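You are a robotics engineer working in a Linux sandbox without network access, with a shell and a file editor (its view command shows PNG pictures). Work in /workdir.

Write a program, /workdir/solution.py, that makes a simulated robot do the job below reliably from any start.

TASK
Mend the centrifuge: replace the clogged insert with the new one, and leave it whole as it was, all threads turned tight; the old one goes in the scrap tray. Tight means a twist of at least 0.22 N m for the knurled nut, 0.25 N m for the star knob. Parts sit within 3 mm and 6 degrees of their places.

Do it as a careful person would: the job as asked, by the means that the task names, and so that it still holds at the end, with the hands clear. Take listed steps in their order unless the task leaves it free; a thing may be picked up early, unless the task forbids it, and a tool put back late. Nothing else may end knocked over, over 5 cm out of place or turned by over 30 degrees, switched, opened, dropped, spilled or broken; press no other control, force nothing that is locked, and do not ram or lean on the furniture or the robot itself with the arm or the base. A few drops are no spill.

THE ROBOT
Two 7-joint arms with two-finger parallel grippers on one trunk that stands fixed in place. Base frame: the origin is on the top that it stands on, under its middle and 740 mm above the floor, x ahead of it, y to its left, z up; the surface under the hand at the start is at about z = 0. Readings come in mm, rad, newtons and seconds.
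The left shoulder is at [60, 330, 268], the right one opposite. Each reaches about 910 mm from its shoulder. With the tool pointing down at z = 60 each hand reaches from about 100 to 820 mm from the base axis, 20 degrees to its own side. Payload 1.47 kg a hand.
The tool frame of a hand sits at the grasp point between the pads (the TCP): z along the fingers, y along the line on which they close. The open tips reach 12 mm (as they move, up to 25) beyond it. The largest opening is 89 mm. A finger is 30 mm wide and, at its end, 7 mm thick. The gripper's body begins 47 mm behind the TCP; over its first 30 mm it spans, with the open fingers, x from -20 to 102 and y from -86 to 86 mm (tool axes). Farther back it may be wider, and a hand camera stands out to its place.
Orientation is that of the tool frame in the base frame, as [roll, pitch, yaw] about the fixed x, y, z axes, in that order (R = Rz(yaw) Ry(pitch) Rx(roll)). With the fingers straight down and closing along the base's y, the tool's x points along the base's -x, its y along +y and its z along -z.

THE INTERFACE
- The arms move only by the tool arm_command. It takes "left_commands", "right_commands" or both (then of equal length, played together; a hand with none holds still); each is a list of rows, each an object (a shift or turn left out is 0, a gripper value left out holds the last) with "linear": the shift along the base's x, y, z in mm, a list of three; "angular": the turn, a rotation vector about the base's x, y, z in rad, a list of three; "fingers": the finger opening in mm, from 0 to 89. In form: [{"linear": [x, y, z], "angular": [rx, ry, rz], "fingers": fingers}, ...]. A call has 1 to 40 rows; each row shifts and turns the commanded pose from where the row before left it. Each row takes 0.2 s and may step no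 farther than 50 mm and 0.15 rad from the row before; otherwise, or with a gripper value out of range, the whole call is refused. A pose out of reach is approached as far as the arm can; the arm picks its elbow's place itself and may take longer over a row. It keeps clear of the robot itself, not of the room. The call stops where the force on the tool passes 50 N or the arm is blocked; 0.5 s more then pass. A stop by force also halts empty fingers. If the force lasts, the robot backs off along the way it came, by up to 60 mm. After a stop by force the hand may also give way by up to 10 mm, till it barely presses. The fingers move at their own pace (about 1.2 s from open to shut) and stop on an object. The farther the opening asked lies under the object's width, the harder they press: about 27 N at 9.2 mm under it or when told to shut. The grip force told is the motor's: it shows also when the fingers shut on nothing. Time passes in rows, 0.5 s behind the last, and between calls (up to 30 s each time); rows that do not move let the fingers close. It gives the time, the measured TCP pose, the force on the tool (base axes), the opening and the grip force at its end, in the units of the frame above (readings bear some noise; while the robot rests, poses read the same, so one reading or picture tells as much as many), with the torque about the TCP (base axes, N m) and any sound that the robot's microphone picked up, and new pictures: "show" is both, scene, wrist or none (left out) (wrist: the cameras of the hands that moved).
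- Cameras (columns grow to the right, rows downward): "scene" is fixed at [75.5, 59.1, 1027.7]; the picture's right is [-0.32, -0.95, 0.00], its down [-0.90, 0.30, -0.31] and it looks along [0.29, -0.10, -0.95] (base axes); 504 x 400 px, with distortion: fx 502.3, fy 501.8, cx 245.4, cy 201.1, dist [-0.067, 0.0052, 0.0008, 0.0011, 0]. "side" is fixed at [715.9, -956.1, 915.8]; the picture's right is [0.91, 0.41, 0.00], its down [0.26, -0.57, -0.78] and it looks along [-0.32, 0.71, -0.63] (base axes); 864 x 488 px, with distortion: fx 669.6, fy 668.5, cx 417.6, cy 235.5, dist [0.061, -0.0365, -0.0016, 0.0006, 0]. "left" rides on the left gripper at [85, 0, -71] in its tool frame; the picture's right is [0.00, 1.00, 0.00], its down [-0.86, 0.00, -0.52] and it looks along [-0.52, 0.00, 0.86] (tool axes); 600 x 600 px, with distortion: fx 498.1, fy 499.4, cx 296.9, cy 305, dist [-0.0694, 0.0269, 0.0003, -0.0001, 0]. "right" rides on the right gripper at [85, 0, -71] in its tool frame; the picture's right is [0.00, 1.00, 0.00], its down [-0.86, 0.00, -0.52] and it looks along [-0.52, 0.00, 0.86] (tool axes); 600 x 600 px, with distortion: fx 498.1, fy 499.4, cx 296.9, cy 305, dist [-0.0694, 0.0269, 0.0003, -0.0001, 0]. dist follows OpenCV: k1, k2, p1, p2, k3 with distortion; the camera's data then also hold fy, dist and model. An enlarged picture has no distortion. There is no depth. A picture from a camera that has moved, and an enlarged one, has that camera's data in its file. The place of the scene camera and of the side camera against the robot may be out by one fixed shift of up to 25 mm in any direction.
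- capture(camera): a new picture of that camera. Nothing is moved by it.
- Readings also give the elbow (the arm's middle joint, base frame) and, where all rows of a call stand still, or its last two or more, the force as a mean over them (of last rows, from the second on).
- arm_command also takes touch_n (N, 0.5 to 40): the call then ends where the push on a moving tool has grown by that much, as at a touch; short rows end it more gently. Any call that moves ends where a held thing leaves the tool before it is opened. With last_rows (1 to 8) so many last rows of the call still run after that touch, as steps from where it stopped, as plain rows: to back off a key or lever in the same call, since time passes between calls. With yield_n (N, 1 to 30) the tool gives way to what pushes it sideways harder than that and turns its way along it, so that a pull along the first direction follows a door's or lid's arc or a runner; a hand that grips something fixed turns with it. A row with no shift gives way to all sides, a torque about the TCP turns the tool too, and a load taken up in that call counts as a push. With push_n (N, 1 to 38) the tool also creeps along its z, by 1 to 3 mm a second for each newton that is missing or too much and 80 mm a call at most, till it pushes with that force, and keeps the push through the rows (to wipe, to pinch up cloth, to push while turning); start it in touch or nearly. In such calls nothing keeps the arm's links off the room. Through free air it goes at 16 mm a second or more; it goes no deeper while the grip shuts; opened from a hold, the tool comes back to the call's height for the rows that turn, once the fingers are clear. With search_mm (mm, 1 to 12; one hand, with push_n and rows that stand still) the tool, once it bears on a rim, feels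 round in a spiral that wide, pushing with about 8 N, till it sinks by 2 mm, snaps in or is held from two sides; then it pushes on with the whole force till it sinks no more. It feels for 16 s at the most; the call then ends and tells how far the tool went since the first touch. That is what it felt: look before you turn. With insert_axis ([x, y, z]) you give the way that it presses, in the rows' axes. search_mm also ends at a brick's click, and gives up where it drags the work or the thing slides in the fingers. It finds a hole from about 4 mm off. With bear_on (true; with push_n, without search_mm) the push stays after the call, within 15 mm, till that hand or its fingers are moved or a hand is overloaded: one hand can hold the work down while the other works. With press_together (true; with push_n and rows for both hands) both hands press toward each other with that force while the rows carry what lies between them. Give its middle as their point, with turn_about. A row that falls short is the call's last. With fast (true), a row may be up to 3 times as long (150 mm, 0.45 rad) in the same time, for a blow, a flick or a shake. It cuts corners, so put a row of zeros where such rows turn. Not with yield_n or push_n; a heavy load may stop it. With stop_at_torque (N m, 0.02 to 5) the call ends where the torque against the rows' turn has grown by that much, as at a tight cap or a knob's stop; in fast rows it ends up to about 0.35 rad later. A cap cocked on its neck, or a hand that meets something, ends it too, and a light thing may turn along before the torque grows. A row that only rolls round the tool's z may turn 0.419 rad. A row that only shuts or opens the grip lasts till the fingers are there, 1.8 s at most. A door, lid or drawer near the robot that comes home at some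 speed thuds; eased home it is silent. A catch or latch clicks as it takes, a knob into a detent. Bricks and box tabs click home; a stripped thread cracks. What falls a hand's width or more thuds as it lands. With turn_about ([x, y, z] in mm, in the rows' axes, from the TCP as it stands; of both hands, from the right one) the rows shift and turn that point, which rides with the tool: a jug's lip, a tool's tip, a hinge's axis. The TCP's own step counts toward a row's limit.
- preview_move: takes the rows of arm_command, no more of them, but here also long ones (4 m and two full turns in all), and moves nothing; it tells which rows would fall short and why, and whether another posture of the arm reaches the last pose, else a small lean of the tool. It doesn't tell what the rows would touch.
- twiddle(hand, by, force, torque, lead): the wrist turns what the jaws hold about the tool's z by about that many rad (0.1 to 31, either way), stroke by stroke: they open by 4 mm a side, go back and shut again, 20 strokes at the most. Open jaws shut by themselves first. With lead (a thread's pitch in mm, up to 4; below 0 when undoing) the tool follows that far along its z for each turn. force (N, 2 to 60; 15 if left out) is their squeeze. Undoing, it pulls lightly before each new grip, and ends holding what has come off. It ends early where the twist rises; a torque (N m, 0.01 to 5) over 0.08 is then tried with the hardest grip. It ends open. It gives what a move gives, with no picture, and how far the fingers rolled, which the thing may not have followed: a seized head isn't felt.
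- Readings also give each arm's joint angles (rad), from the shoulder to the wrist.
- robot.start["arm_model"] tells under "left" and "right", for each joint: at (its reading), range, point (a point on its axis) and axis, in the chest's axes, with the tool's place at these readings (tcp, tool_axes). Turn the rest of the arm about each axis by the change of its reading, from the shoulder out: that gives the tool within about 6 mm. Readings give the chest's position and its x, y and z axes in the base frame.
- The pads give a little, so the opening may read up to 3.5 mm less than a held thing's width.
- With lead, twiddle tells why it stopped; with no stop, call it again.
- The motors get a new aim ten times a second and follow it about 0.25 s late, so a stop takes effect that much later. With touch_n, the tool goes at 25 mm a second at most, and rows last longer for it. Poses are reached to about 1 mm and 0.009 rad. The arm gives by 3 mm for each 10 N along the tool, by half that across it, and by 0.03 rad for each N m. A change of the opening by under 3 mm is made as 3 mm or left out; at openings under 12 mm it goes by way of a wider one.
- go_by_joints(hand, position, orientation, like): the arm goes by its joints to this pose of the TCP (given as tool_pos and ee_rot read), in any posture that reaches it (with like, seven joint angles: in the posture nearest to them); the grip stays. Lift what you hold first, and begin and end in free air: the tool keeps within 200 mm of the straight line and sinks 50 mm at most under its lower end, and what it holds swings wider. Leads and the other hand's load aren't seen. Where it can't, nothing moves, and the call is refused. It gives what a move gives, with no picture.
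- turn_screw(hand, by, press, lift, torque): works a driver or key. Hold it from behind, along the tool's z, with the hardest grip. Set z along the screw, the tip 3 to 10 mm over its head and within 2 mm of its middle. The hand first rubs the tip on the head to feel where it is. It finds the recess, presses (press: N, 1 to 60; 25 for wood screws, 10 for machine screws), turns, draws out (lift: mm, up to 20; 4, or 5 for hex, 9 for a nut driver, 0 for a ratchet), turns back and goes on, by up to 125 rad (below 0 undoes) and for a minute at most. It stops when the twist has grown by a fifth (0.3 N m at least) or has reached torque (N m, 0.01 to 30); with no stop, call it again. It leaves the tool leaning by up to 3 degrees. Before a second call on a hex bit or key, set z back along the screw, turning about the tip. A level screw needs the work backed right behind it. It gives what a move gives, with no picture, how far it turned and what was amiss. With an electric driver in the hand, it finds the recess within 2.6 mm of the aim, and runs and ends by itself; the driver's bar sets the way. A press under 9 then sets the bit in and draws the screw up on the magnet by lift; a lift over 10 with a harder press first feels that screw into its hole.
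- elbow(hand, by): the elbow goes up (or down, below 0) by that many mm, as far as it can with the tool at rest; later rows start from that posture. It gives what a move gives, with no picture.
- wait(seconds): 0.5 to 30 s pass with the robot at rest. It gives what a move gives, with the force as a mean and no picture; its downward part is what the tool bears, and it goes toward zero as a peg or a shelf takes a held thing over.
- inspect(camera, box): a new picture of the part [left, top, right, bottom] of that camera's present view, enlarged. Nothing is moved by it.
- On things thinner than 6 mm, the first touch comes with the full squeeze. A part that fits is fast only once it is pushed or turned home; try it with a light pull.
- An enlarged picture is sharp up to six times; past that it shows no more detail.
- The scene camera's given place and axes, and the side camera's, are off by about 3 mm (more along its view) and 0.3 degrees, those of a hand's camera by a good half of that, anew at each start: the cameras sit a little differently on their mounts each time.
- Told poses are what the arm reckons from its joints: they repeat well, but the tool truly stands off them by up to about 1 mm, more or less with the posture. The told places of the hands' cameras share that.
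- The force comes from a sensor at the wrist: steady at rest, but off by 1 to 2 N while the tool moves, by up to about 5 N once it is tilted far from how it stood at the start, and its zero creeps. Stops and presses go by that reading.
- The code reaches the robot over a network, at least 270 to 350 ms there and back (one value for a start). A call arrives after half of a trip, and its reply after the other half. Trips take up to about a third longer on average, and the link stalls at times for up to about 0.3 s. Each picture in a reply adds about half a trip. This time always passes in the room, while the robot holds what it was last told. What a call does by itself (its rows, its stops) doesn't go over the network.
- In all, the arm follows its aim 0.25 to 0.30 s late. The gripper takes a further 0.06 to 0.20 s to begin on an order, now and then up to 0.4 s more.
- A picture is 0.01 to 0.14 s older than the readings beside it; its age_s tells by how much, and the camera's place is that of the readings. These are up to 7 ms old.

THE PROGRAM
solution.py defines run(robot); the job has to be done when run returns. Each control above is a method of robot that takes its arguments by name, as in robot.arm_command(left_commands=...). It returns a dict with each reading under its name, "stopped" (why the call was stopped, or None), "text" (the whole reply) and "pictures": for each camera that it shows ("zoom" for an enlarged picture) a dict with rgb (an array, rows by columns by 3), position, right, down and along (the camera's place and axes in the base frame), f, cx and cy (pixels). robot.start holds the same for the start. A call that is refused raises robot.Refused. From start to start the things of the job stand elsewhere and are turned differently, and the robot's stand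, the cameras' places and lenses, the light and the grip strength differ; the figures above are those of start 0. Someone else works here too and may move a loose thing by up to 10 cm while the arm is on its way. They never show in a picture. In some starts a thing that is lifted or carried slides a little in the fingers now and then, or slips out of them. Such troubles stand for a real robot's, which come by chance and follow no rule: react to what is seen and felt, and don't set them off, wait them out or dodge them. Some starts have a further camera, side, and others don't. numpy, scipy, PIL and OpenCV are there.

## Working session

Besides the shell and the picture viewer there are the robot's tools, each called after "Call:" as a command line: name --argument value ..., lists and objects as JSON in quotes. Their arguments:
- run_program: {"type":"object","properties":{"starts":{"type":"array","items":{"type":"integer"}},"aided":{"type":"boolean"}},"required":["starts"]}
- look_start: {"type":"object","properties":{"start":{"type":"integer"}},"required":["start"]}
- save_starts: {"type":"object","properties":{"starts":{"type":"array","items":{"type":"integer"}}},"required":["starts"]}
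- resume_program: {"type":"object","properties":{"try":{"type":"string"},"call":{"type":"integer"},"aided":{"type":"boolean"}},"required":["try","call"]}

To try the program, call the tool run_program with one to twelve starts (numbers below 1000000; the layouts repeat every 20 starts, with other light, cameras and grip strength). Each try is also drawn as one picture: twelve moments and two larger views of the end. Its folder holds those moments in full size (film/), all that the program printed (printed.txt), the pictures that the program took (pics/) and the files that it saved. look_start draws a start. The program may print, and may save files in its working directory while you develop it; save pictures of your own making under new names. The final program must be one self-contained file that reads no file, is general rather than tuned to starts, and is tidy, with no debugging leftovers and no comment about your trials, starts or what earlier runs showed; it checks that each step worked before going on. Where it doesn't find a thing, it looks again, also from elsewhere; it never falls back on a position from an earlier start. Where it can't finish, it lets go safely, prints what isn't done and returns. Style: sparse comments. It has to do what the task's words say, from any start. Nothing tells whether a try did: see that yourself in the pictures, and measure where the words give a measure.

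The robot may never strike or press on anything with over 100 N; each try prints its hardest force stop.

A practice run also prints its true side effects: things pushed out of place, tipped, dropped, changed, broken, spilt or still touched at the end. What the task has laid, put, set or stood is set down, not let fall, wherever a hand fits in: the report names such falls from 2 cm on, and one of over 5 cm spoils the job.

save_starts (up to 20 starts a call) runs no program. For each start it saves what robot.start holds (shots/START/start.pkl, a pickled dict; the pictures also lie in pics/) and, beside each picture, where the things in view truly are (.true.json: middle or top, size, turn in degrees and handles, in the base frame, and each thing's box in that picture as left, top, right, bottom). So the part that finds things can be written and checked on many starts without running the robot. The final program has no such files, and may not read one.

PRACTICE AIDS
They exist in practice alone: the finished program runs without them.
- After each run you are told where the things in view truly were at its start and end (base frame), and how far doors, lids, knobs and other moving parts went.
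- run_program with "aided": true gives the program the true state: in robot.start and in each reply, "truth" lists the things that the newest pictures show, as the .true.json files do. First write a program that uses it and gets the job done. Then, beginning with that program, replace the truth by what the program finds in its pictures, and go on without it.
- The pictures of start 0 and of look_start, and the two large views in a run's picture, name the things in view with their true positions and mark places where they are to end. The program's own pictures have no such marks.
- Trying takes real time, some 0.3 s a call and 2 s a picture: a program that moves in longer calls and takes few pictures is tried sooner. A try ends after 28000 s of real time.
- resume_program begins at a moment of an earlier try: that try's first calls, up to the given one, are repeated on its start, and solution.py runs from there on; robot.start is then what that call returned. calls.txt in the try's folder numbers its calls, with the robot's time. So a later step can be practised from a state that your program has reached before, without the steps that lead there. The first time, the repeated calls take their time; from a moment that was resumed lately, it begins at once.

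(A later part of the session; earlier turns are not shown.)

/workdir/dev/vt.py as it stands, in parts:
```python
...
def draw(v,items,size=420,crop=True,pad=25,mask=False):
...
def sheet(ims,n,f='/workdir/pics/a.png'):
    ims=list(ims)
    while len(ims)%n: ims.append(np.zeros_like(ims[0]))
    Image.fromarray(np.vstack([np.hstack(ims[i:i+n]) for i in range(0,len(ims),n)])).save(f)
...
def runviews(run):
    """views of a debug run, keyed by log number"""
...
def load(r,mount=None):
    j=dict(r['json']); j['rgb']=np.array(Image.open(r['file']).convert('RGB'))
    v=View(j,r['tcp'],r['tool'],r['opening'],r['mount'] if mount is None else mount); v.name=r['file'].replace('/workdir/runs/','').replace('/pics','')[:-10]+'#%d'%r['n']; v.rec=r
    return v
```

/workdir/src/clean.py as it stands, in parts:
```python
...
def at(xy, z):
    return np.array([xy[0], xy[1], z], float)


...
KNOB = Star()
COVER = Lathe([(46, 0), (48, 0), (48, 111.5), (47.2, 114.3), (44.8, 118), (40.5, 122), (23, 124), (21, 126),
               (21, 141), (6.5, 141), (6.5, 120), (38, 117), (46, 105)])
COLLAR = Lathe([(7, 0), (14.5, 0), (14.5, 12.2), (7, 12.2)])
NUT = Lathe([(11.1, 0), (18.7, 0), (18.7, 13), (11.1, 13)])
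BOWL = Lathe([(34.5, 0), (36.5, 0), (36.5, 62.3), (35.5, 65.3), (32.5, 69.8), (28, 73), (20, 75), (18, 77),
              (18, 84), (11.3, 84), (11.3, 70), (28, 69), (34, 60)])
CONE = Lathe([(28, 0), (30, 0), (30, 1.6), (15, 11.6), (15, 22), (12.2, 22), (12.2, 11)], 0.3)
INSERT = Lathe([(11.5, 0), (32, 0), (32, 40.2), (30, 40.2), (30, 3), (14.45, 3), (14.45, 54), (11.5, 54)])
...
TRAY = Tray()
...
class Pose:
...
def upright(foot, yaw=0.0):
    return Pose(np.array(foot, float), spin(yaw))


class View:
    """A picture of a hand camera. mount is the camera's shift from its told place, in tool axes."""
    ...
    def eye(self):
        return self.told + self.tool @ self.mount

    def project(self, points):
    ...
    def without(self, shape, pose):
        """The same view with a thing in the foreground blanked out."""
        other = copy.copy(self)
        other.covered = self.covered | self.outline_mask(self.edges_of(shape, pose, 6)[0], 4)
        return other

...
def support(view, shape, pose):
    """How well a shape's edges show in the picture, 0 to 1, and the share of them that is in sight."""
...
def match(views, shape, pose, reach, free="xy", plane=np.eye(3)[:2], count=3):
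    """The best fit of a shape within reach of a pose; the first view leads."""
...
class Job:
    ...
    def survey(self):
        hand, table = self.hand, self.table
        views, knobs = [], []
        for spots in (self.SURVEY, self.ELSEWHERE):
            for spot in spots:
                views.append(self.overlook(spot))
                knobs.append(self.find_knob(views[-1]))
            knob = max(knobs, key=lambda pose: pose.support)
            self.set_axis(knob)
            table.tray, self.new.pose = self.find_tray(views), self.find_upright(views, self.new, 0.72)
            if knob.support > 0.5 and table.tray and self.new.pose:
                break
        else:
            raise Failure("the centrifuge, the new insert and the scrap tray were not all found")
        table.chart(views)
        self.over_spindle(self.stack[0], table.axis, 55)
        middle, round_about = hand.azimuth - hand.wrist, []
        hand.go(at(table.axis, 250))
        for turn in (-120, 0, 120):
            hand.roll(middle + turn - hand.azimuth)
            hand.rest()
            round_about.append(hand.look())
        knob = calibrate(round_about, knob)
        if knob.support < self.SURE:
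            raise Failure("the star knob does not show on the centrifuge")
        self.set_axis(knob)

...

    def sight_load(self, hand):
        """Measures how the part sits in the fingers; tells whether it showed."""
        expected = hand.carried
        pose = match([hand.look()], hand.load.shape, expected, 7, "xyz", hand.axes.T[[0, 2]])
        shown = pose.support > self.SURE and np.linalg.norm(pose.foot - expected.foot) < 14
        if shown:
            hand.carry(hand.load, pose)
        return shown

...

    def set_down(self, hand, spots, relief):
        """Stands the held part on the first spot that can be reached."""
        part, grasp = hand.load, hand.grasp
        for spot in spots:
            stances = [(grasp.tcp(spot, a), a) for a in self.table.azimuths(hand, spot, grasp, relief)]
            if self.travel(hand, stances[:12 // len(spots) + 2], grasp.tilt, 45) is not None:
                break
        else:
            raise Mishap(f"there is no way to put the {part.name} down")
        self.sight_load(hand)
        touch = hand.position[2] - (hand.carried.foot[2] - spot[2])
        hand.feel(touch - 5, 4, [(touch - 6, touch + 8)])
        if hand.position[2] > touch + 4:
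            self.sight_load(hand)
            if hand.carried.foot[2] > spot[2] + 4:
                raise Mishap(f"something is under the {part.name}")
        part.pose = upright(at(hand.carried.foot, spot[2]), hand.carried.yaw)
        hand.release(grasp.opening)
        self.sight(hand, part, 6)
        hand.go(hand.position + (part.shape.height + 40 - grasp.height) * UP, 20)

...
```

View /workdir/pics/a.png

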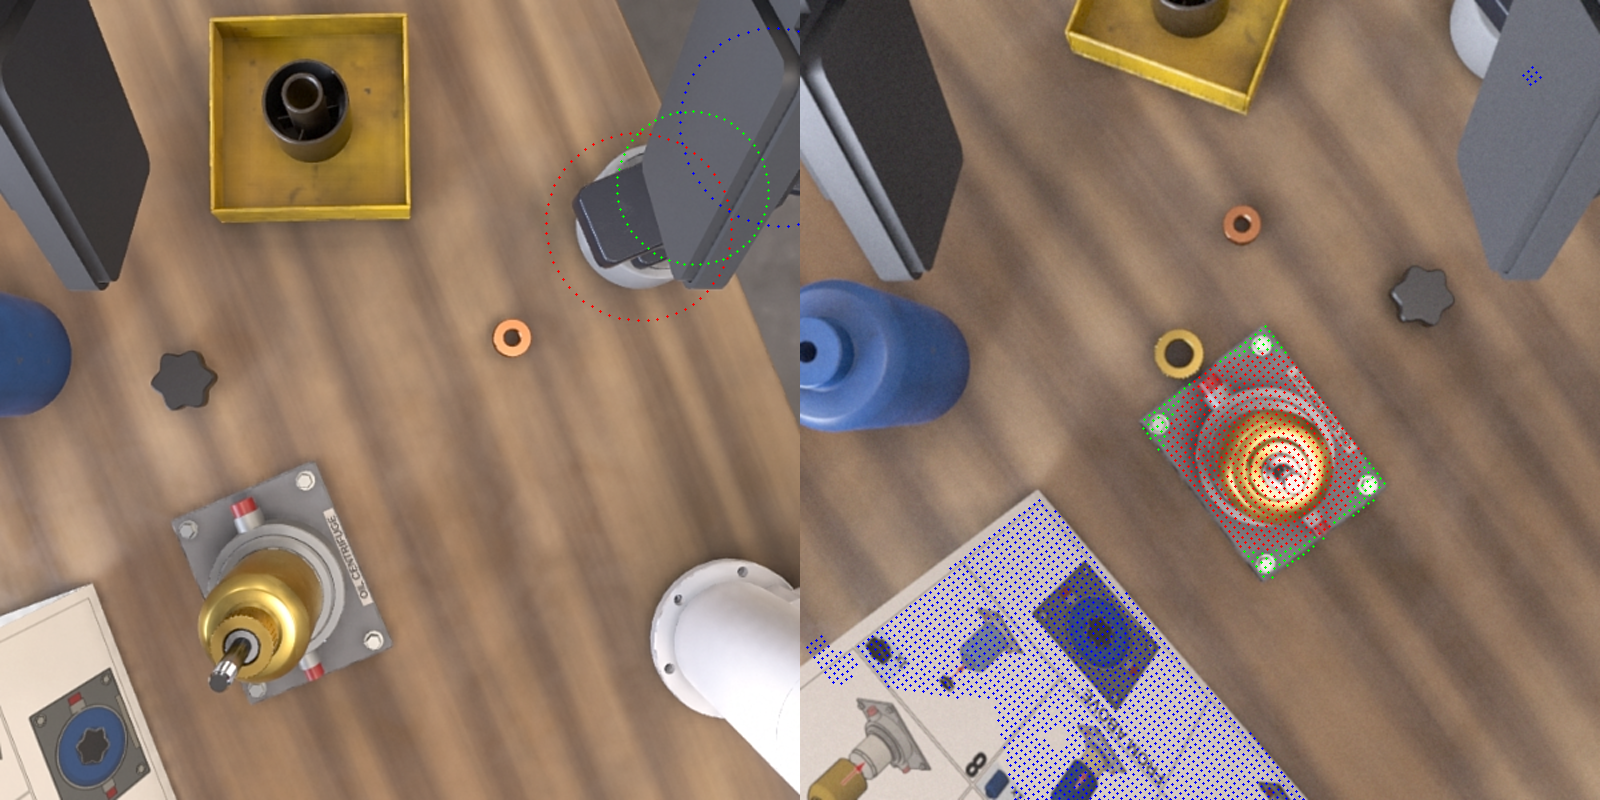

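```bash
cd /workdir/dev; cat > t10.py <<'E'
from vt import *
ims=[]
for f in ['/workdir/start0/pics/000_side.png']+sorted(glob.glob('/workdir/runs/013_start*/pics/000_side.png'))[1:3]:
    d=json.load(open(f[:-4]+'.json')); d['rgb']=np.array(Image.open(f).convert('RGB'))
    v=View.__new__(View); v.axes=np.array([d['right'],d['down'],d['along']]); v.told=np.array(d['position']); v.tool=np.eye(3); v.mount=np.zeros(3); v.focal=np.array([d['f'],d['fy']]); v.centre=np.array([d['cx'],d['cy']]); v.dist=np.array(d['dist'])
    c=v.project(np.array([0,0,200.])); h=130; k=600/2/h
    M=np.array([[k,0,300-k*c[0]],[0,k,300-k*c[1]]]); out=cv2.warpAffine(d['rgb'],M,(600,600),flags=cv2.INTER_CUBIC)
    for z in (0,100,200,300,400):
        for x in (0,50,100):
            q=v.project(np.array([x,0,z*1.]))@M[:,:2].T+M[:,2]; cv2.circle(out,tuple(np.int32(q)),3,(255,0,0),-1)
    ims.append(out)
sheet(ims,3)
E
python3 t10.py
```

```text
(no output)
```

View /workdir/pics/a.png

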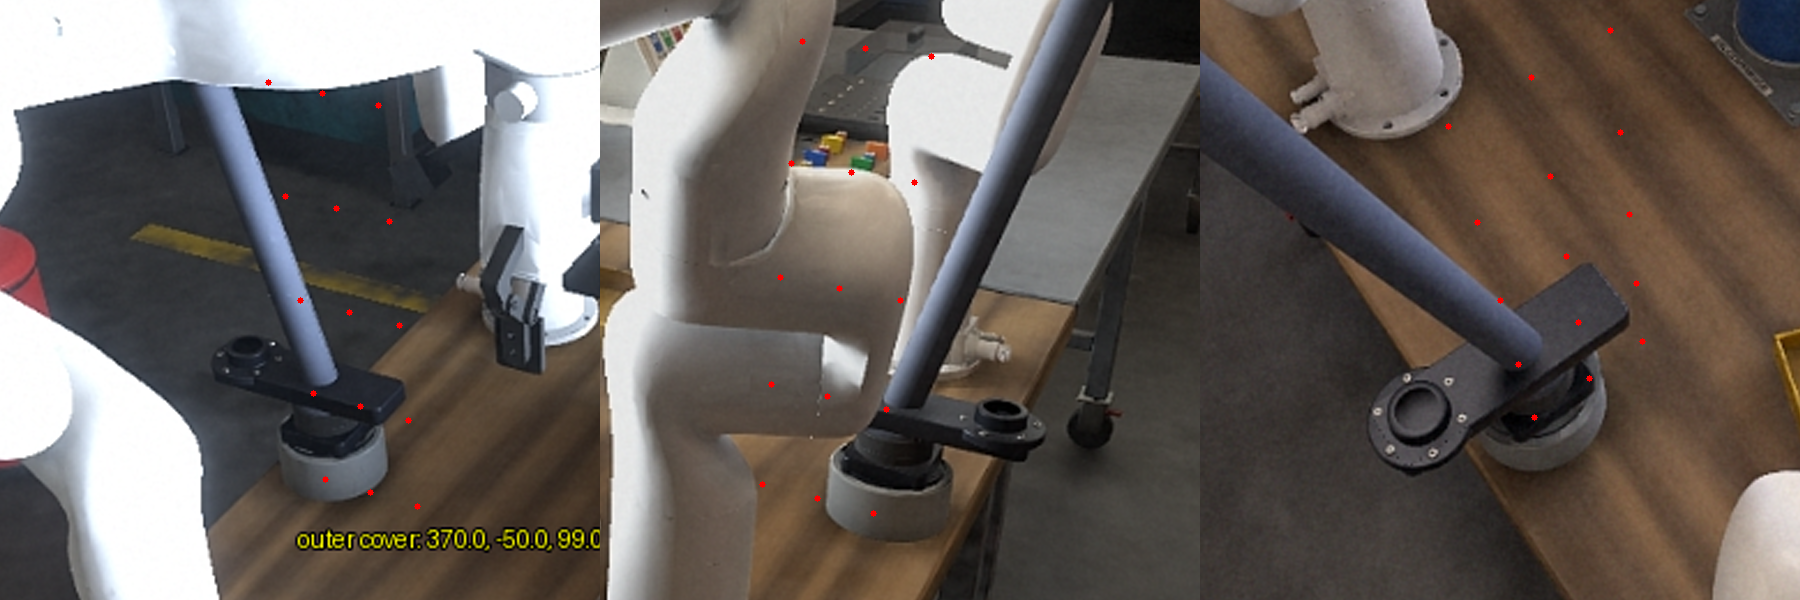

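```bash
cd /workdir/dev; cat > t10.py <<'E'
from vt import *
ims=[]
SH={'KNOB':KNOB,'COVER':COVER,'COLLAR':COLLAR,'NUT':NUT,'BOWL':BOWL,'CONE':CONE,'INSERT':INSERT}
for s in (0,1,2,3,4,5,6,10):
    d,R=runviews(f'013_start{s}')
    r=[r for r in R.values() if r['fits'] and r['fits'][0][:3]==('set_down','sight_load','INSERT')][0]
    v=load(r); f=r['fits'][0]; p=Pose(f[5],f[6]); t=[x['truth']['scrap tray'] for x in R.values() if 'scrap tray' in x['truth']][0]
    tray=upright(at(t['centre'],0),t['yaw']); w=v.without(INSERT,p)
    m=match([w],TRAY,tray,12); m2=match([w],TRAY,replace(tray,foot=tray.foot+[40,30,0]),12)
    print(s,np.round(support(w,TRAY,tray),2),round(m.support,2),np.round(m.foot-tray.foot,1),round(m2.support,2))
    if s in (0,1,2,3): ims.append(draw(v,[(TRAY,tray)],400,crop=False))
    if s==5:
        for r in R.values():
            if r['fits'] and r['fits'][0][:2]==('set_down','sight_load') and r['fits'][0][2] in('KNOB','COVER','BOWL','CONE'):
                f=r['fits'][0]; ims.append(draw(load(r),[(SH[f[2]],upright(at(f[5],0)))],400,crop=False))
sheet(ims,4)
E
python3 t10.py
```

```text
0 [0.92 0.53] 0.87 [-0.1  1.2  0. ] 0.45
1 [0.95 0.43] 0.69 [-1.4  0.9  0. ] 0.14
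2 [0.86 0.39] 0.0 [0. 0. 0.] 0.0
3 [0.96 0.4 ] 0.0 [0. 0. 0.] 0.0
4 [0.96 0.51] 0.83 [-1.   1.4 -0. ] 0.31
5 [0.96 0.54] 0.85 [-0.  -0.8  0. ] 0.41
6 [0.97 0.21] 0.34 [-3.6  0.9  0. ] 0.17
10 [0.88 0.51] 0.82 [1. 2. 0.] 0.19
```

View /workdir/pics/a.png

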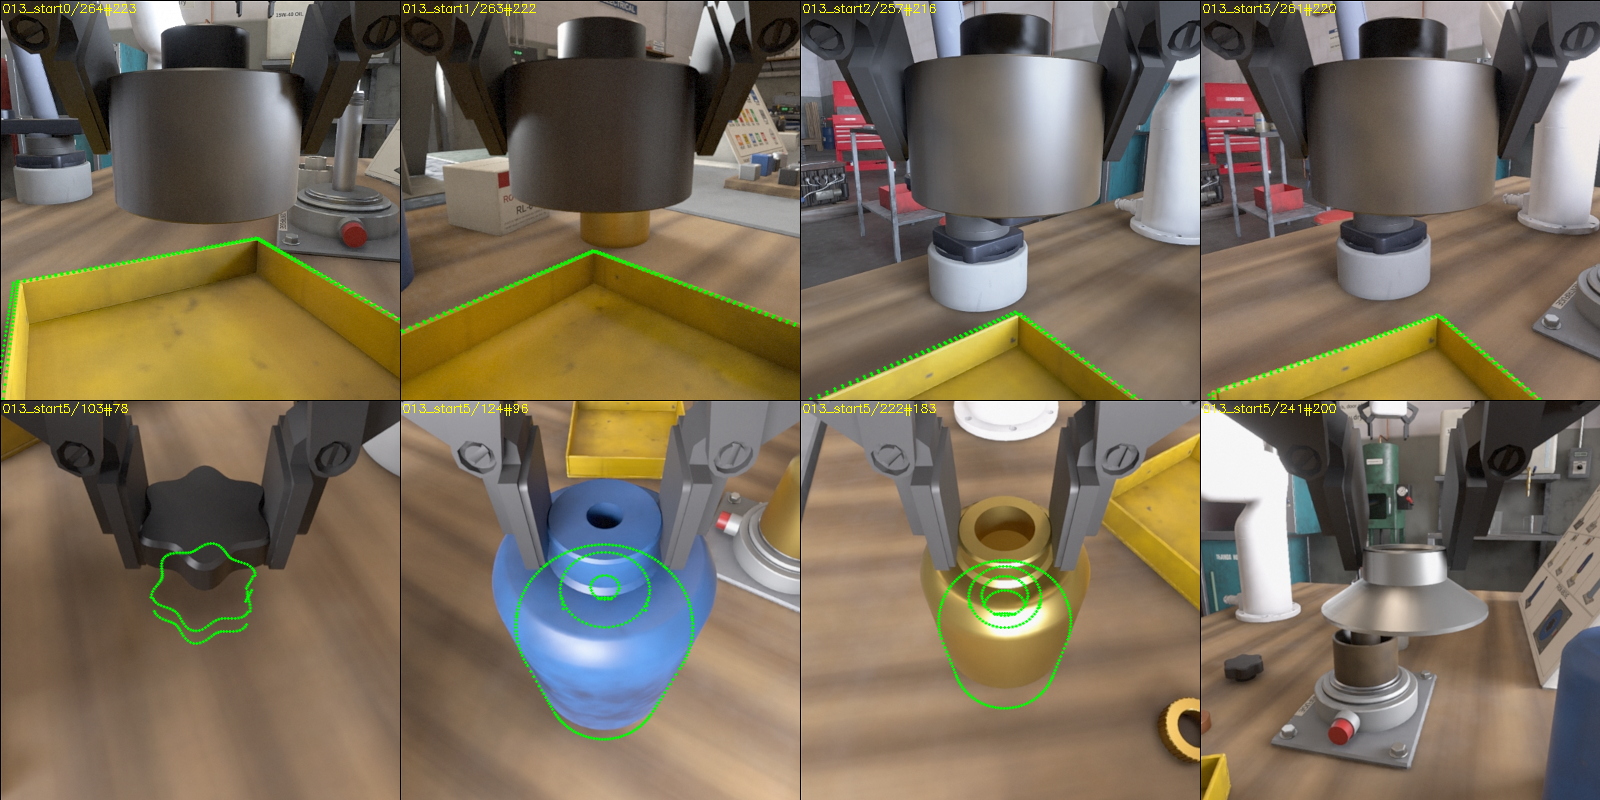

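```bash
cd /workdir; wc -l src/*; cat dev/build.sh; cat src/a_vision.py
```

```text
   405 src/a_vision.py
   221 src/b_arm.py
   227 src/c_table.py
  1362 src/clean.py
   509 src/d_job.py
    87 src/z_debug.py
    42 src/z_exp.py
  2853 total
#!/bin/sh
cd /workdir/src
cat a_vision.py b_arm.py c_table.py d_job.py > clean.py
if [ "$1" = clean ]; then cp clean.py ../solution.py; else cat clean.py z_debug.py $1 > ../solution.py; fi
python3 -m pyflakes clean.py 2>/dev/null; python3 -c "import clean"
"""Strips the oil centrifuge, swaps its clogged insert for the new one and builds it up again."""
import copy
from contextlib import suppress
from dataclasses import dataclass, replace

import cv2
import numpy as np
from scipy.ndimage import maximum_filter1d
from scipy.spatial.transform import Rotation

UP = np.array([0.0, 0.0, 1.0])
SPINDLE_TIP, SPINDLE_STEP, COVER_SEAT, KNOB_SEAT, PITCH = 185.0, 135.0, 28.0, 169.0, 1.5


def unit(v):
    return v / np.maximum(np.linalg.norm(v, axis=-1, keepdims=True), 1e-9)


def at(xy, z):
    return np.array([xy[0], xy[1], z], float)


def gap(a, b):
    return float(np.hypot(a[0] - b[0], a[1] - b[1]))


def spin(degrees):
    return Rotation.from_euler("z", degrees, degrees=True).as_matrix()


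def finger_reach(opening):
    """How far the fingertips stand beyond the TCP."""
    return np.sqrt(55.0 ** 2 - (35.465 - (89 - opening) / 2) ** 2) - 30.04


# ---------------------------------------------------------------- shapes

class Lathe:
    """A turned part, given by its section: (radius, height) corners, anticlockwise."""

    def __init__(self, corners, chamfer=0.5):
        corners = np.array(corners, float)
        section, self.creases = [], []
        for last, here, following in zip(np.roll(corners, 1, axis=0), corners, np.roll(corners, -1, axis=0)):
            a, b = unit(here - last), unit(following - here)
            if a[0] * b[1] - a[1] * b[0] > 0 and a @ b < 0.5 and here[0] > 1:
                self.creases.append(len(section))
                section += [here - chamfer * a, here + chamfer * b]
            else:
                section.append(here)
        self.section = np.array(section)
        self.sides = np.roll(self.section, -1, axis=0) - self.section
        self.normals = unit(self.sides[:, ::-1] * [1, -1])
        self.radius, self.height = corners.max(axis=0)
        grid = np.zeros((int(self.height * 4) + 12, int(self.radius * 4) + 12), np.uint8)
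        cv2.fillPoly(grid, [np.int32(np.round(self.section * 4)) + [0, 4]], 1)
        self.grid = cv2.erode(grid, np.ones((4, 4), np.uint8))

    def hides(self, points, eye):
        steps = np.arange(1.0, 2 * self.radius + self.height, 1.0)[:, None]
        way = points[:, None] + steps * unit(eye - points)[:, None]
        row = np.clip(way[..., 2] * 4 + 5, 0, self.grid.shape[0] - 1).astype(int)
        col = np.clip(np.hypot(way[..., 0], way[..., 1]) * 4 + 1, 0, self.grid.shape[1] - 1).astype(int)
        return self.grid[row, col].any(axis=1)

    def edges(self, eye, step):
        """Point, tangent and weight, a row for each, along the outline and the creases seen from eye."""
        far, bearing = max(np.hypot(eye[0], eye[1]), 1e-6), np.arctan2(eye[1], eye[0])
        rows = []

        def ring(r, z, normals, keep, weight):
            a = np.linspace(0, 2 * np.pi, int(2 * np.pi * r / step) + 6, endpoint=False)
            a = a[keep(*[n[0] * (far * np.cos(a) - r) + n[1] * (eye[2] - z) > 0 for n in normals])] + bearing
            one = np.ones(len(a))
            rows.append(np.c_[r * np.cos(a), r * np.sin(a), z * one, -np.sin(a), np.cos(a), 0 * one, weight * one])

        for i, (r, z) in enumerate(self.section):
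            before, after, side = self.normals[i - 1], self.normals[i], self.sides[i]
            if before[0] * after[1] - before[1] * after[0] > 0 and r > 1:
                ring(r, z, (before, after), np.not_equal, 1.0)
            if i in self.creases:
                ring(*(self.section[i] + side / 2), (before, self.normals[(i + 1) % len(self.normals)]),
                     np.logical_and, 0.4)
            level = (after[0] * r + after[1] * (z - eye[2])) / (after[0] * far) if after[0] > 0.05 else 2
            for a in (bearing + np.arccos(level), bearing - np.arccos(level)) if abs(level) < 1 else ():
                plane = np.array([[np.cos(a), np.sin(a), 0], UP])
                start, run = [r, z] @ plane, side @ plane
                count = int(np.linalg.norm(np.cross(run, unit(eye - start))) / step + 0.5)
                share = (np.arange(count)[:, None] + 0.5) / max(count, 1)
                rows.append(np.c_[start + share * run, np.tile(unit(run), (count, 1)), np.ones(count)])
        rows = np.vstack(rows)
        return rows[~self.hides(rows[:, :3], eye)]

    def skin(self, eye, step):
        """Points on the faces that are turned to eye."""
        points = []
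        for corner, side, normal in zip(self.section, self.sides, self.normals):
            count = int(np.linalg.norm(side) / step + 0.7)
            for r, z in corner + (np.arange(count)[:, None] + 0.5) / max(count, 1) * side:
                a = np.linspace(0, 2 * np.pi, int(2 * np.pi * r / step) + 1, endpoint=False)
                ring = np.c_[r * np.cos(a), r * np.sin(a), np.full(len(a), z)]
                facing = np.c_[normal[0] * np.cos(a), normal[0] * np.sin(a), np.full(len(a), normal[1])]
                points.append(ring[(facing * unit(eye - ring)).sum(axis=1) > 0.3])
        points = np.vstack(points)
        return points[~self.hides(points, eye)]


class Star(Lathe):
    """The knob: six chamfered lobes on a hub."""

    def __init__(self):
        super().__init__([(5, 0), (14.5, 0), (14.5, 9), (22, 9), (22, 22), (0, 22), (0, 16), (5, 16)])
        self.radius = 24.5
        self.profile = [(-1.0, 9.1), (0, 10.1), (0, 20.3), (-1.7, 21.9)]

    def edges(self, eye, step):
        a = np.linspace(0, 2 * np.pi, 6 * int(28 / step + 1), endpoint=False)
        rim = (22.1 + 2.4 * np.cos(6 * a))[:, None] * np.c_[np.cos(a), np.sin(a), 0 * a]
        along = unit(np.roll(rim, -1, axis=0) - np.roll(rim, 1, axis=0))
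        out = np.cross(along, UP)
        rings = [rim + inset * out + z * UP for inset, z in self.profile]
        faces = [-UP, out - UP, out, out + UP, UP]

        def facing(k, ring):
            return (faces[k] * (eye - ring)).sum(axis=1) > 0

        rows = super().edges(eye, step)
        rows = [rows[np.hypot(rows[:, 0], rows[:, 1]) < 15]]
        for k, ring in enumerate(rings):
            rows.append(np.c_[ring, along, np.ones(len(a))][facing(k, ring) != facing(k + 1, ring)])
        for k in (0, 2):
            ring = (rings[k] + rings[k + 1]) / 2
            rows.append(np.c_[ring, along, np.full(len(a), 0.15)][facing(k, ring) & facing(k + 2, ring)])
        return np.vstack(rows)


class Tray:
    half, height, floor = 75.0, 30.0, 4.0
    radius = half * 2 ** 0.5

    def edges(self, eye, step):
        s = np.arange(-self.half + step, self.half - step / 2, 2 * step)
        one, rows = np.ones(len(s)), []
        for turn in map(spin, (0, 90, 180, 270)):
            outside = eye @ turn[:, 0] > self.half
            for x, z in ((self.half, 0 if outside else self.height), (self.half - 2, self.height)):
                rows.append(np.c_[np.c_[x * one, s, z * one] @ turn.T, one[:, None] * turn[:, 1], one])
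        return np.vstack(rows)


KNOB = Star()
COVER = Lathe([(46, 0), (48, 0), (48, 111.5), (47.2, 114.3), (44.8, 118), (40.5, 122), (23, 124), (21, 126),
               (21, 141), (6.5, 141), (6.5, 120), (38, 117), (46, 105)])
COLLAR = Lathe([(7, 0), (14.5, 0), (14.5, 12.2), (7, 12.2)])
NUT = Lathe([(11.1, 0), (18.7, 0), (18.7, 13), (11.1, 13)])
BOWL = Lathe([(34.5, 0), (36.5, 0), (36.5, 62.3), (35.5, 65.3), (32.5, 69.8), (28, 73), (20, 75), (18, 77),
              (18, 84), (11.3, 84), (11.3, 70), (28, 69), (34, 60)])
CONE = Lathe([(28, 0), (30, 0), (30, 1.6), (15, 11.6), (15, 22), (12.2, 22), (12.2, 11)], 0.3)
INSERT = Lathe([(11.5, 0), (32, 0), (32, 40.2), (30, 40.2), (30, 3), (14.45, 3), (14.45, 54), (11.5, 54)])
SPINDLE = Lathe([(0, 40), (10.7, 40), (10.7, 133), (9.7, 135), (6, 135), (6, 183), (4.8, 185), (0, 185)])
TRAY = Tray()


# ---------------------------------------------------------------- pictures

@dataclass
class Pose:
    foot: np.ndarray
    axes: np.ndarray
    support: float = 0.0

    @property
    def lean(self):
        return float(np.degrees(np.arccos(np.clip(self.axes[2, 2], -1, 1))))

    @property
    def yaw(self):
        return float(np.degrees(np.arctan2(self.axes[1, 0], self.axes[0, 0])))

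    def place(self, points):
        return self.foot + points @ self.axes.T

    def own(self, points):
        return (points - self.foot) @ self.axes


def upright(foot, yaw=0.0):
    return Pose(np.array(foot, float), spin(yaw))


class View:
    """A picture of a hand camera. mount is the camera's shift from its told place, in tool axes."""
    BINS = 12

    def __init__(self, picture, tcp, tool, opening, mount):
        self.rgb = np.asarray(picture["rgb"])
        self.size = np.array(self.rgb.shape[1::-1])
        u, _, v = np.linalg.svd(np.array([picture[k] for k in ("right", "down", "along")], float))
        self.axes = u @ v
        self.told = np.array(picture["position"], float)
        self.focal = np.array([picture["f"], picture.get("fy", picture["f"])], float)
        self.centre = np.array([picture["cx"], picture["cy"]], float)
        self.dist = np.array(picture.get("dist", np.zeros(5)), float)
        self.tcp, self.tool, self.opening, self.mount = tcp, tool, opening, mount
        self.smooth = cv2.GaussianBlur(np.sqrt(self.rgb.astype(np.float32) / 255), (0, 0), 0.8)
        self.covered = self.finger_mask()
        logs = np.log(cv2.GaussianBlur(self.rgb.astype(np.float32), (0, 0), 1.5) + 8)
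        self.warmth, self.green = logs[..., 0] - logs[..., 2], logs[..., 1] - (logs[..., 0] + logs[..., 2]) / 2
        self.oriented = []

    @property
    def eye(self):
        return self.told + self.tool @ self.mount

    def project(self, points):
        local = (points - self.eye) @ self.axes.T
        depth = np.maximum(local[..., 2], 1e-3)
        x, y = np.clip(local[..., 0] / depth, -1.5, 1.5), np.clip(local[..., 1] / depth, -1.5, 1.5)
        k1, k2, p1, p2, _ = self.dist
        r2 = x * x + y * y
        scale = 1 + r2 * (k1 + k2 * r2)
        bent = np.stack([x * scale + 2 * p1 * x * y + p2 * (r2 + 2 * x * x),
                         y * scale + 2 * p2 * x * y + p1 * (r2 + 2 * y * y)], axis=-1)
        return bent * self.focal + self.centre

    def on_level(self, pixels, z):
        matrix = np.array([[self.focal[0], 0, self.centre[0]], [0, self.focal[1], self.centre[1]], [0, 0, 1]])
        flat = cv2.undistortPoints(np.array(pixels, float).reshape(-1, 1, 2), matrix, self.dist).reshape(-1, 2)
        rays = np.c_[flat, np.ones(len(flat))] @ self.axes
        return self.eye + rays * ((z - self.eye[2]) / np.minimum(rays[:, 2:], -0.05))

    def outline_mask(self, points, grow=0):
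        mask = np.zeros(self.rgb.shape[:2], np.uint8)
        hull = cv2.convexHull(np.int32(np.round(self.project(points))))
        cv2.fillConvexPoly(mask, hull, 1)
        if grow:
            cv2.polylines(mask, [hull], True, 1, 2 * grow)
        return mask > 0

    def without(self, shape, pose):
        """The same view with a thing in the foreground blanked out."""
        other = copy.copy(self)
        other.covered = self.covered | self.outline_mask(self.edges_of(shape, pose, 6)[0], 4)
        return other

    def finger_mask(self):
        mask = np.zeros(self.rgb.shape[:2], bool)
        inner, tip = self.opening / 2, finger_reach(self.opening)
        for width, end in ((7, tip), (13, tip - 12), (40, tip - 42)):
            for side in (1, -1):
                corners = np.array([(x, side * y, z) for x in (-15, 15) for y in (inner, inner + width)
                                    for z in (end, -45)])
                mask |= self.outline_mask(self.tcp + corners @ self.tool.T, 2)
        return mask

    def lookup(self, points, border=3):
        """Pixel rows and columns of points, and which of them are in sight."""
        pixels = self.project(points)
        inside = ((pixels > border) & (pixels < self.size - 1 - border)).all(axis=-1)
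        col, row = np.moveaxis(np.clip(pixels + 0.5, 0, self.size - 1).astype(np.int32), -1, 0)
        return row, col, inside & ~self.covered[row, col]

    def edge_maps(self):
        """Edge strength, 0 to 1, for each direction of the edge's normal."""
        if not self.oriented:
            gx, gy = [cv2.Sobel(self.smooth, cv2.CV_32F, *d, scale=1 / 8) for d in ((1, 0), (0, 1))]
            xx, xy, yy = [cv2.GaussianBlur((a * b).mean(axis=2), (0, 0), 1.0) for a, b in ((gx, gx), (gx, gy), (gy, gy))]
            maps = []
            for a in np.arange(self.BINS) * np.pi / self.BINS:
                c, s = np.cos(a), np.sin(a)
                across = np.sqrt(np.maximum(xx * c * c + 2 * xy * c * s + yy * s * s, 0))
                along = np.sqrt(np.maximum(xx * s * s - 2 * xy * c * s + yy * c * c, 0))
                strength = np.maximum(across - 1.5 * along, 0) ** 2
                maps.append(np.float32(strength / (strength + 0.006 ** 2)))
            self.oriented.append(np.array(maps))
        return self.oriented[0]

    def bins(self, normals):
        return np.int32(np.round(np.arctan2(normals[:, 1], normals[:, 0]) * self.BINS / np.pi)) % self.BINS

    def edges_of(self, shape, pose, spacing):
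        """A shape's edge points, about spacing pixels apart, their normals in the picture and weights."""
        eye = pose.own(self.eye)
        step = spacing * np.linalg.norm(eye - shape.height / 2 * UP) / self.focal[0]
        rows = shape.edges(eye, max(step, 0.7))
        points = pose.place(rows[:, :3])
        run = unit(self.project(points + 0.1 * rows[:, 3:6] @ pose.axes.T) - self.project(points))
        return points, run[:, ::-1] * [1, -1], rows[:, 6]

    def nearest_edges(self, pixels, normals, span):
        """Distance along each normal to the best edge within span pixels, and that edge's strength."""
        offsets = np.arange(-span - 1, span + 1.01, 0.5)
        line = pixels[:, None] + offsets[:, None] * normals[:, None]
        tangents = (normals[:, ::-1] * [1, -1])[:, None]
        profile = sum(cv2.remap(self.smooth, np.float32(line + t * tangents), None, cv2.INTER_CUBIC,
                                borderMode=cv2.BORDER_REPLICATE) for t in (-2, -1, 0, 1, 2)) / 5
        slope = np.sqrt(((profile[:, 2:] - profile[:, :-2]) ** 2).mean(axis=2))
        left, middle, right = slope[:, :-2], slope[:, 1:-1], slope[:, 2:]
        offsets = offsets[2:-2]
        peaks = np.sqrt(middle) * ((middle >= left) & (middle >= right)) * np.exp(-(offsets / span) ** 2)
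        best = np.arange(len(pixels)), peaks.argmax(axis=1)
        bend = np.minimum(left[best] - 2 * middle[best] + right[best], -1e-9)
        strength = (middle[best] * (peaks[best] > 0)) ** 2
        fine = np.clip(0.25 * (left[best] - right[best]) / bend, -0.25, 0.25)
        return offsets[best[1]] + fine, strength / (strength + 0.006 ** 2)


def support(view, shape, pose):
    """How well a shape's edges show in the picture, 0 to 1, and the share of them that is in sight."""
    points, normals, _ = view.edges_of(shape, pose, 4)
    row, col, seen = view.lookup(points, 5)
    if seen.sum() < 8:
        return 0.0, 0.0
    slack = min(0.4 * view.focal[0] / np.linalg.norm(points.mean(axis=0) - view.eye), 3)
    row, col, normals = row[seen], col[seen], normals[seen]
    shown = [view.edge_maps()[view.bins(normals), row + dy, col + dx]
             for dx, dy in (np.int32(np.round(k * slack * normals)).T for k in (-1, 0, 1))]
    return float(np.max(shown, axis=0).mean()), float(seen.mean())


def sweep(view, shape, pose, reach, count=1, plane=np.eye(3)[:2]):
    """The best places for a shape that is shifted in a plane by up to reach; the best comes first."""
    maps = view.edge_maps()
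    pixel = np.linalg.norm(pose.place(shape.height / 2 * UP) - view.eye) / view.focal[0]
    step, tile = 2.0 * pixel, min(reach, 50 * pixel) + 1e-3
    s = np.arange(-tile, tile, step)
    shifts = np.array([(x, y) for x in s for y in s]) @ plane
    rings = np.ceil(reach / tile / 2 - 0.5)
    tiles = 2 * tile * np.arange(-rings, rings + 1)
    found = []
    for corner in np.array([(x, y) for x in tiles for y in tiles]) @ plane:
        base = replace(pose, foot=pose.foot + corner)
        astray = np.abs(view.project(base.place(shape.height / 2 * UP)) - view.centre).max()
        if np.linalg.norm(corner) > reach + tile or astray > 0.6 * view.size[0]:
            continue
        points, normals, _ = view.edges_of(shape, base, max(4.0, shape.radius / pixel / 6))
        row, col, seen = view.lookup(points + shifts[:, None])
        score = np.where(seen, maps[view.bins(normals), row, col], 0.15).mean(axis=1)
        score[np.linalg.norm(shifts + corner, axis=1) > reach + step] = 0
        for _ in range(min(count, 3)):
            i = score.argmax()
            found.append(Pose(base.foot + shifts[i], pose.axes, float(score[i])))
            score[np.linalg.norm(shifts - shifts[i], axis=1) < 5 * step] = 0
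    return sorted(found, key=lambda f: -f.support)[:count]


def residuals(view, shape, pose, span):
    """Edge misses in pixels, their weights, and their change with a shift and a turn of the shape."""
    points, normals, weights = view.edges_of(shape, pose, 4)
    seen = view.lookup(points)[2]
    points, normals, weights = points[seen], normals[seen], weights[seen]
    if not len(points):
        return np.zeros(0), np.zeros(0), np.zeros((0, 6))
    pixels = view.project(points)
    miss, strength = view.nearest_edges(pixels, normals, span)
    shift = np.stack([((view.project(points + 0.1 * e) - pixels) * normals).sum(axis=1) / 0.1 for e in np.eye(3)], 1)
    turn = np.cross(points - pose.place(shape.height / 2 * UP), shift)
    return miss, weights * strength / (1 + (miss / (0.4 * span)) ** 2), np.c_[shift, turn]


def solve(miss, weight, change, damping):
    return np.linalg.solve(change.T @ (change * weight[:, None]) + np.diag(damping), change.T @ (weight * miss))


def refine(views, shape, pose, free="xy", spans=(8, 6, 4, 4, 3, 3, 3)):
    """Fits a shape to the edges in the views. free: shifts x, y, z and turns a, b, c about those axes."""
    columns = ["xyzabc".index(k) for k in free]
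    for span in spans:
        miss, weight, change = map(np.concatenate, zip(*[residuals(v, shape, pose, span) for v in views]))
        move = np.zeros(6)
        move[columns] = solve(miss, weight, change[:, columns], np.array([1, 1, 1, 400, 400, 400])[columns])
        middle = pose.place(shape.height / 2 * UP) + move[:3]
        axes = Rotation.from_rotvec(move[3:]).as_matrix() @ pose.axes
        pose = Pose(middle - axes[:, 2] * shape.height / 2, axes)
    marks = np.array([support(v, shape, pose) for v in views])
    share = marks[:, 1].sum()
    return replace(pose, support=float(marks.prod(axis=1).sum() / max(share, 0.6)))


def calibrate(views, knob):
    """Finds the camera's mount, the centrifuge's axis and the knob's angle from views all round it."""
    mount, foot, yaw = views[0].mount, knob.foot.copy(), knob.yaw
    for span in (12, 8, 6, 4, 4, 3, 3, 3):
        fits = []
        for view in views:
            knob = upright(foot, yaw)
            for shown, shape, pose in ((view, KNOB, knob), (view.without(KNOB, knob), COVER, upright(at(foot, COVER_SEAT)))):
                miss, weight, change = residuals(shown, shape, pose, span)
                fits.append((miss, weight, np.c_[-change[:, :3] @ view.tool, change[:, :2], change[:, 5]]))
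        move = solve(*map(np.concatenate, zip(*fits)), [2, 2, 2, 1, 1, 400])
        mount += move[:3]
        foot[:2] += move[3:5]
        yaw += np.degrees(move[5])
    return refine(views, KNOB, upright(foot, yaw), "c", (3,))


def match(views, shape, pose, reach, free="xy", plane=np.eye(3)[:2], count=3):
    """The best fit of a shape within reach of a pose; the first view leads."""
    turns = {KNOB: np.arange(-30, 30, 10), TRAY: np.arange(-45, 45, 5)}.get(shape, [0])
    guesses = [guess for turn in turns
               for guess in sweep(views[0], shape, replace(pose, axes=pose.axes @ spin(turn)), reach, count, plane)]
    guesses = sorted(guesses, key=lambda guess: -guess.support)[:count]
    free += "c" if len(turns) > 1 else ""
    return max([refine(views, shape, guess, free) for guess in guesses] or [replace(pose, support=0.0)],
               key=lambda fit: fit.support)
```

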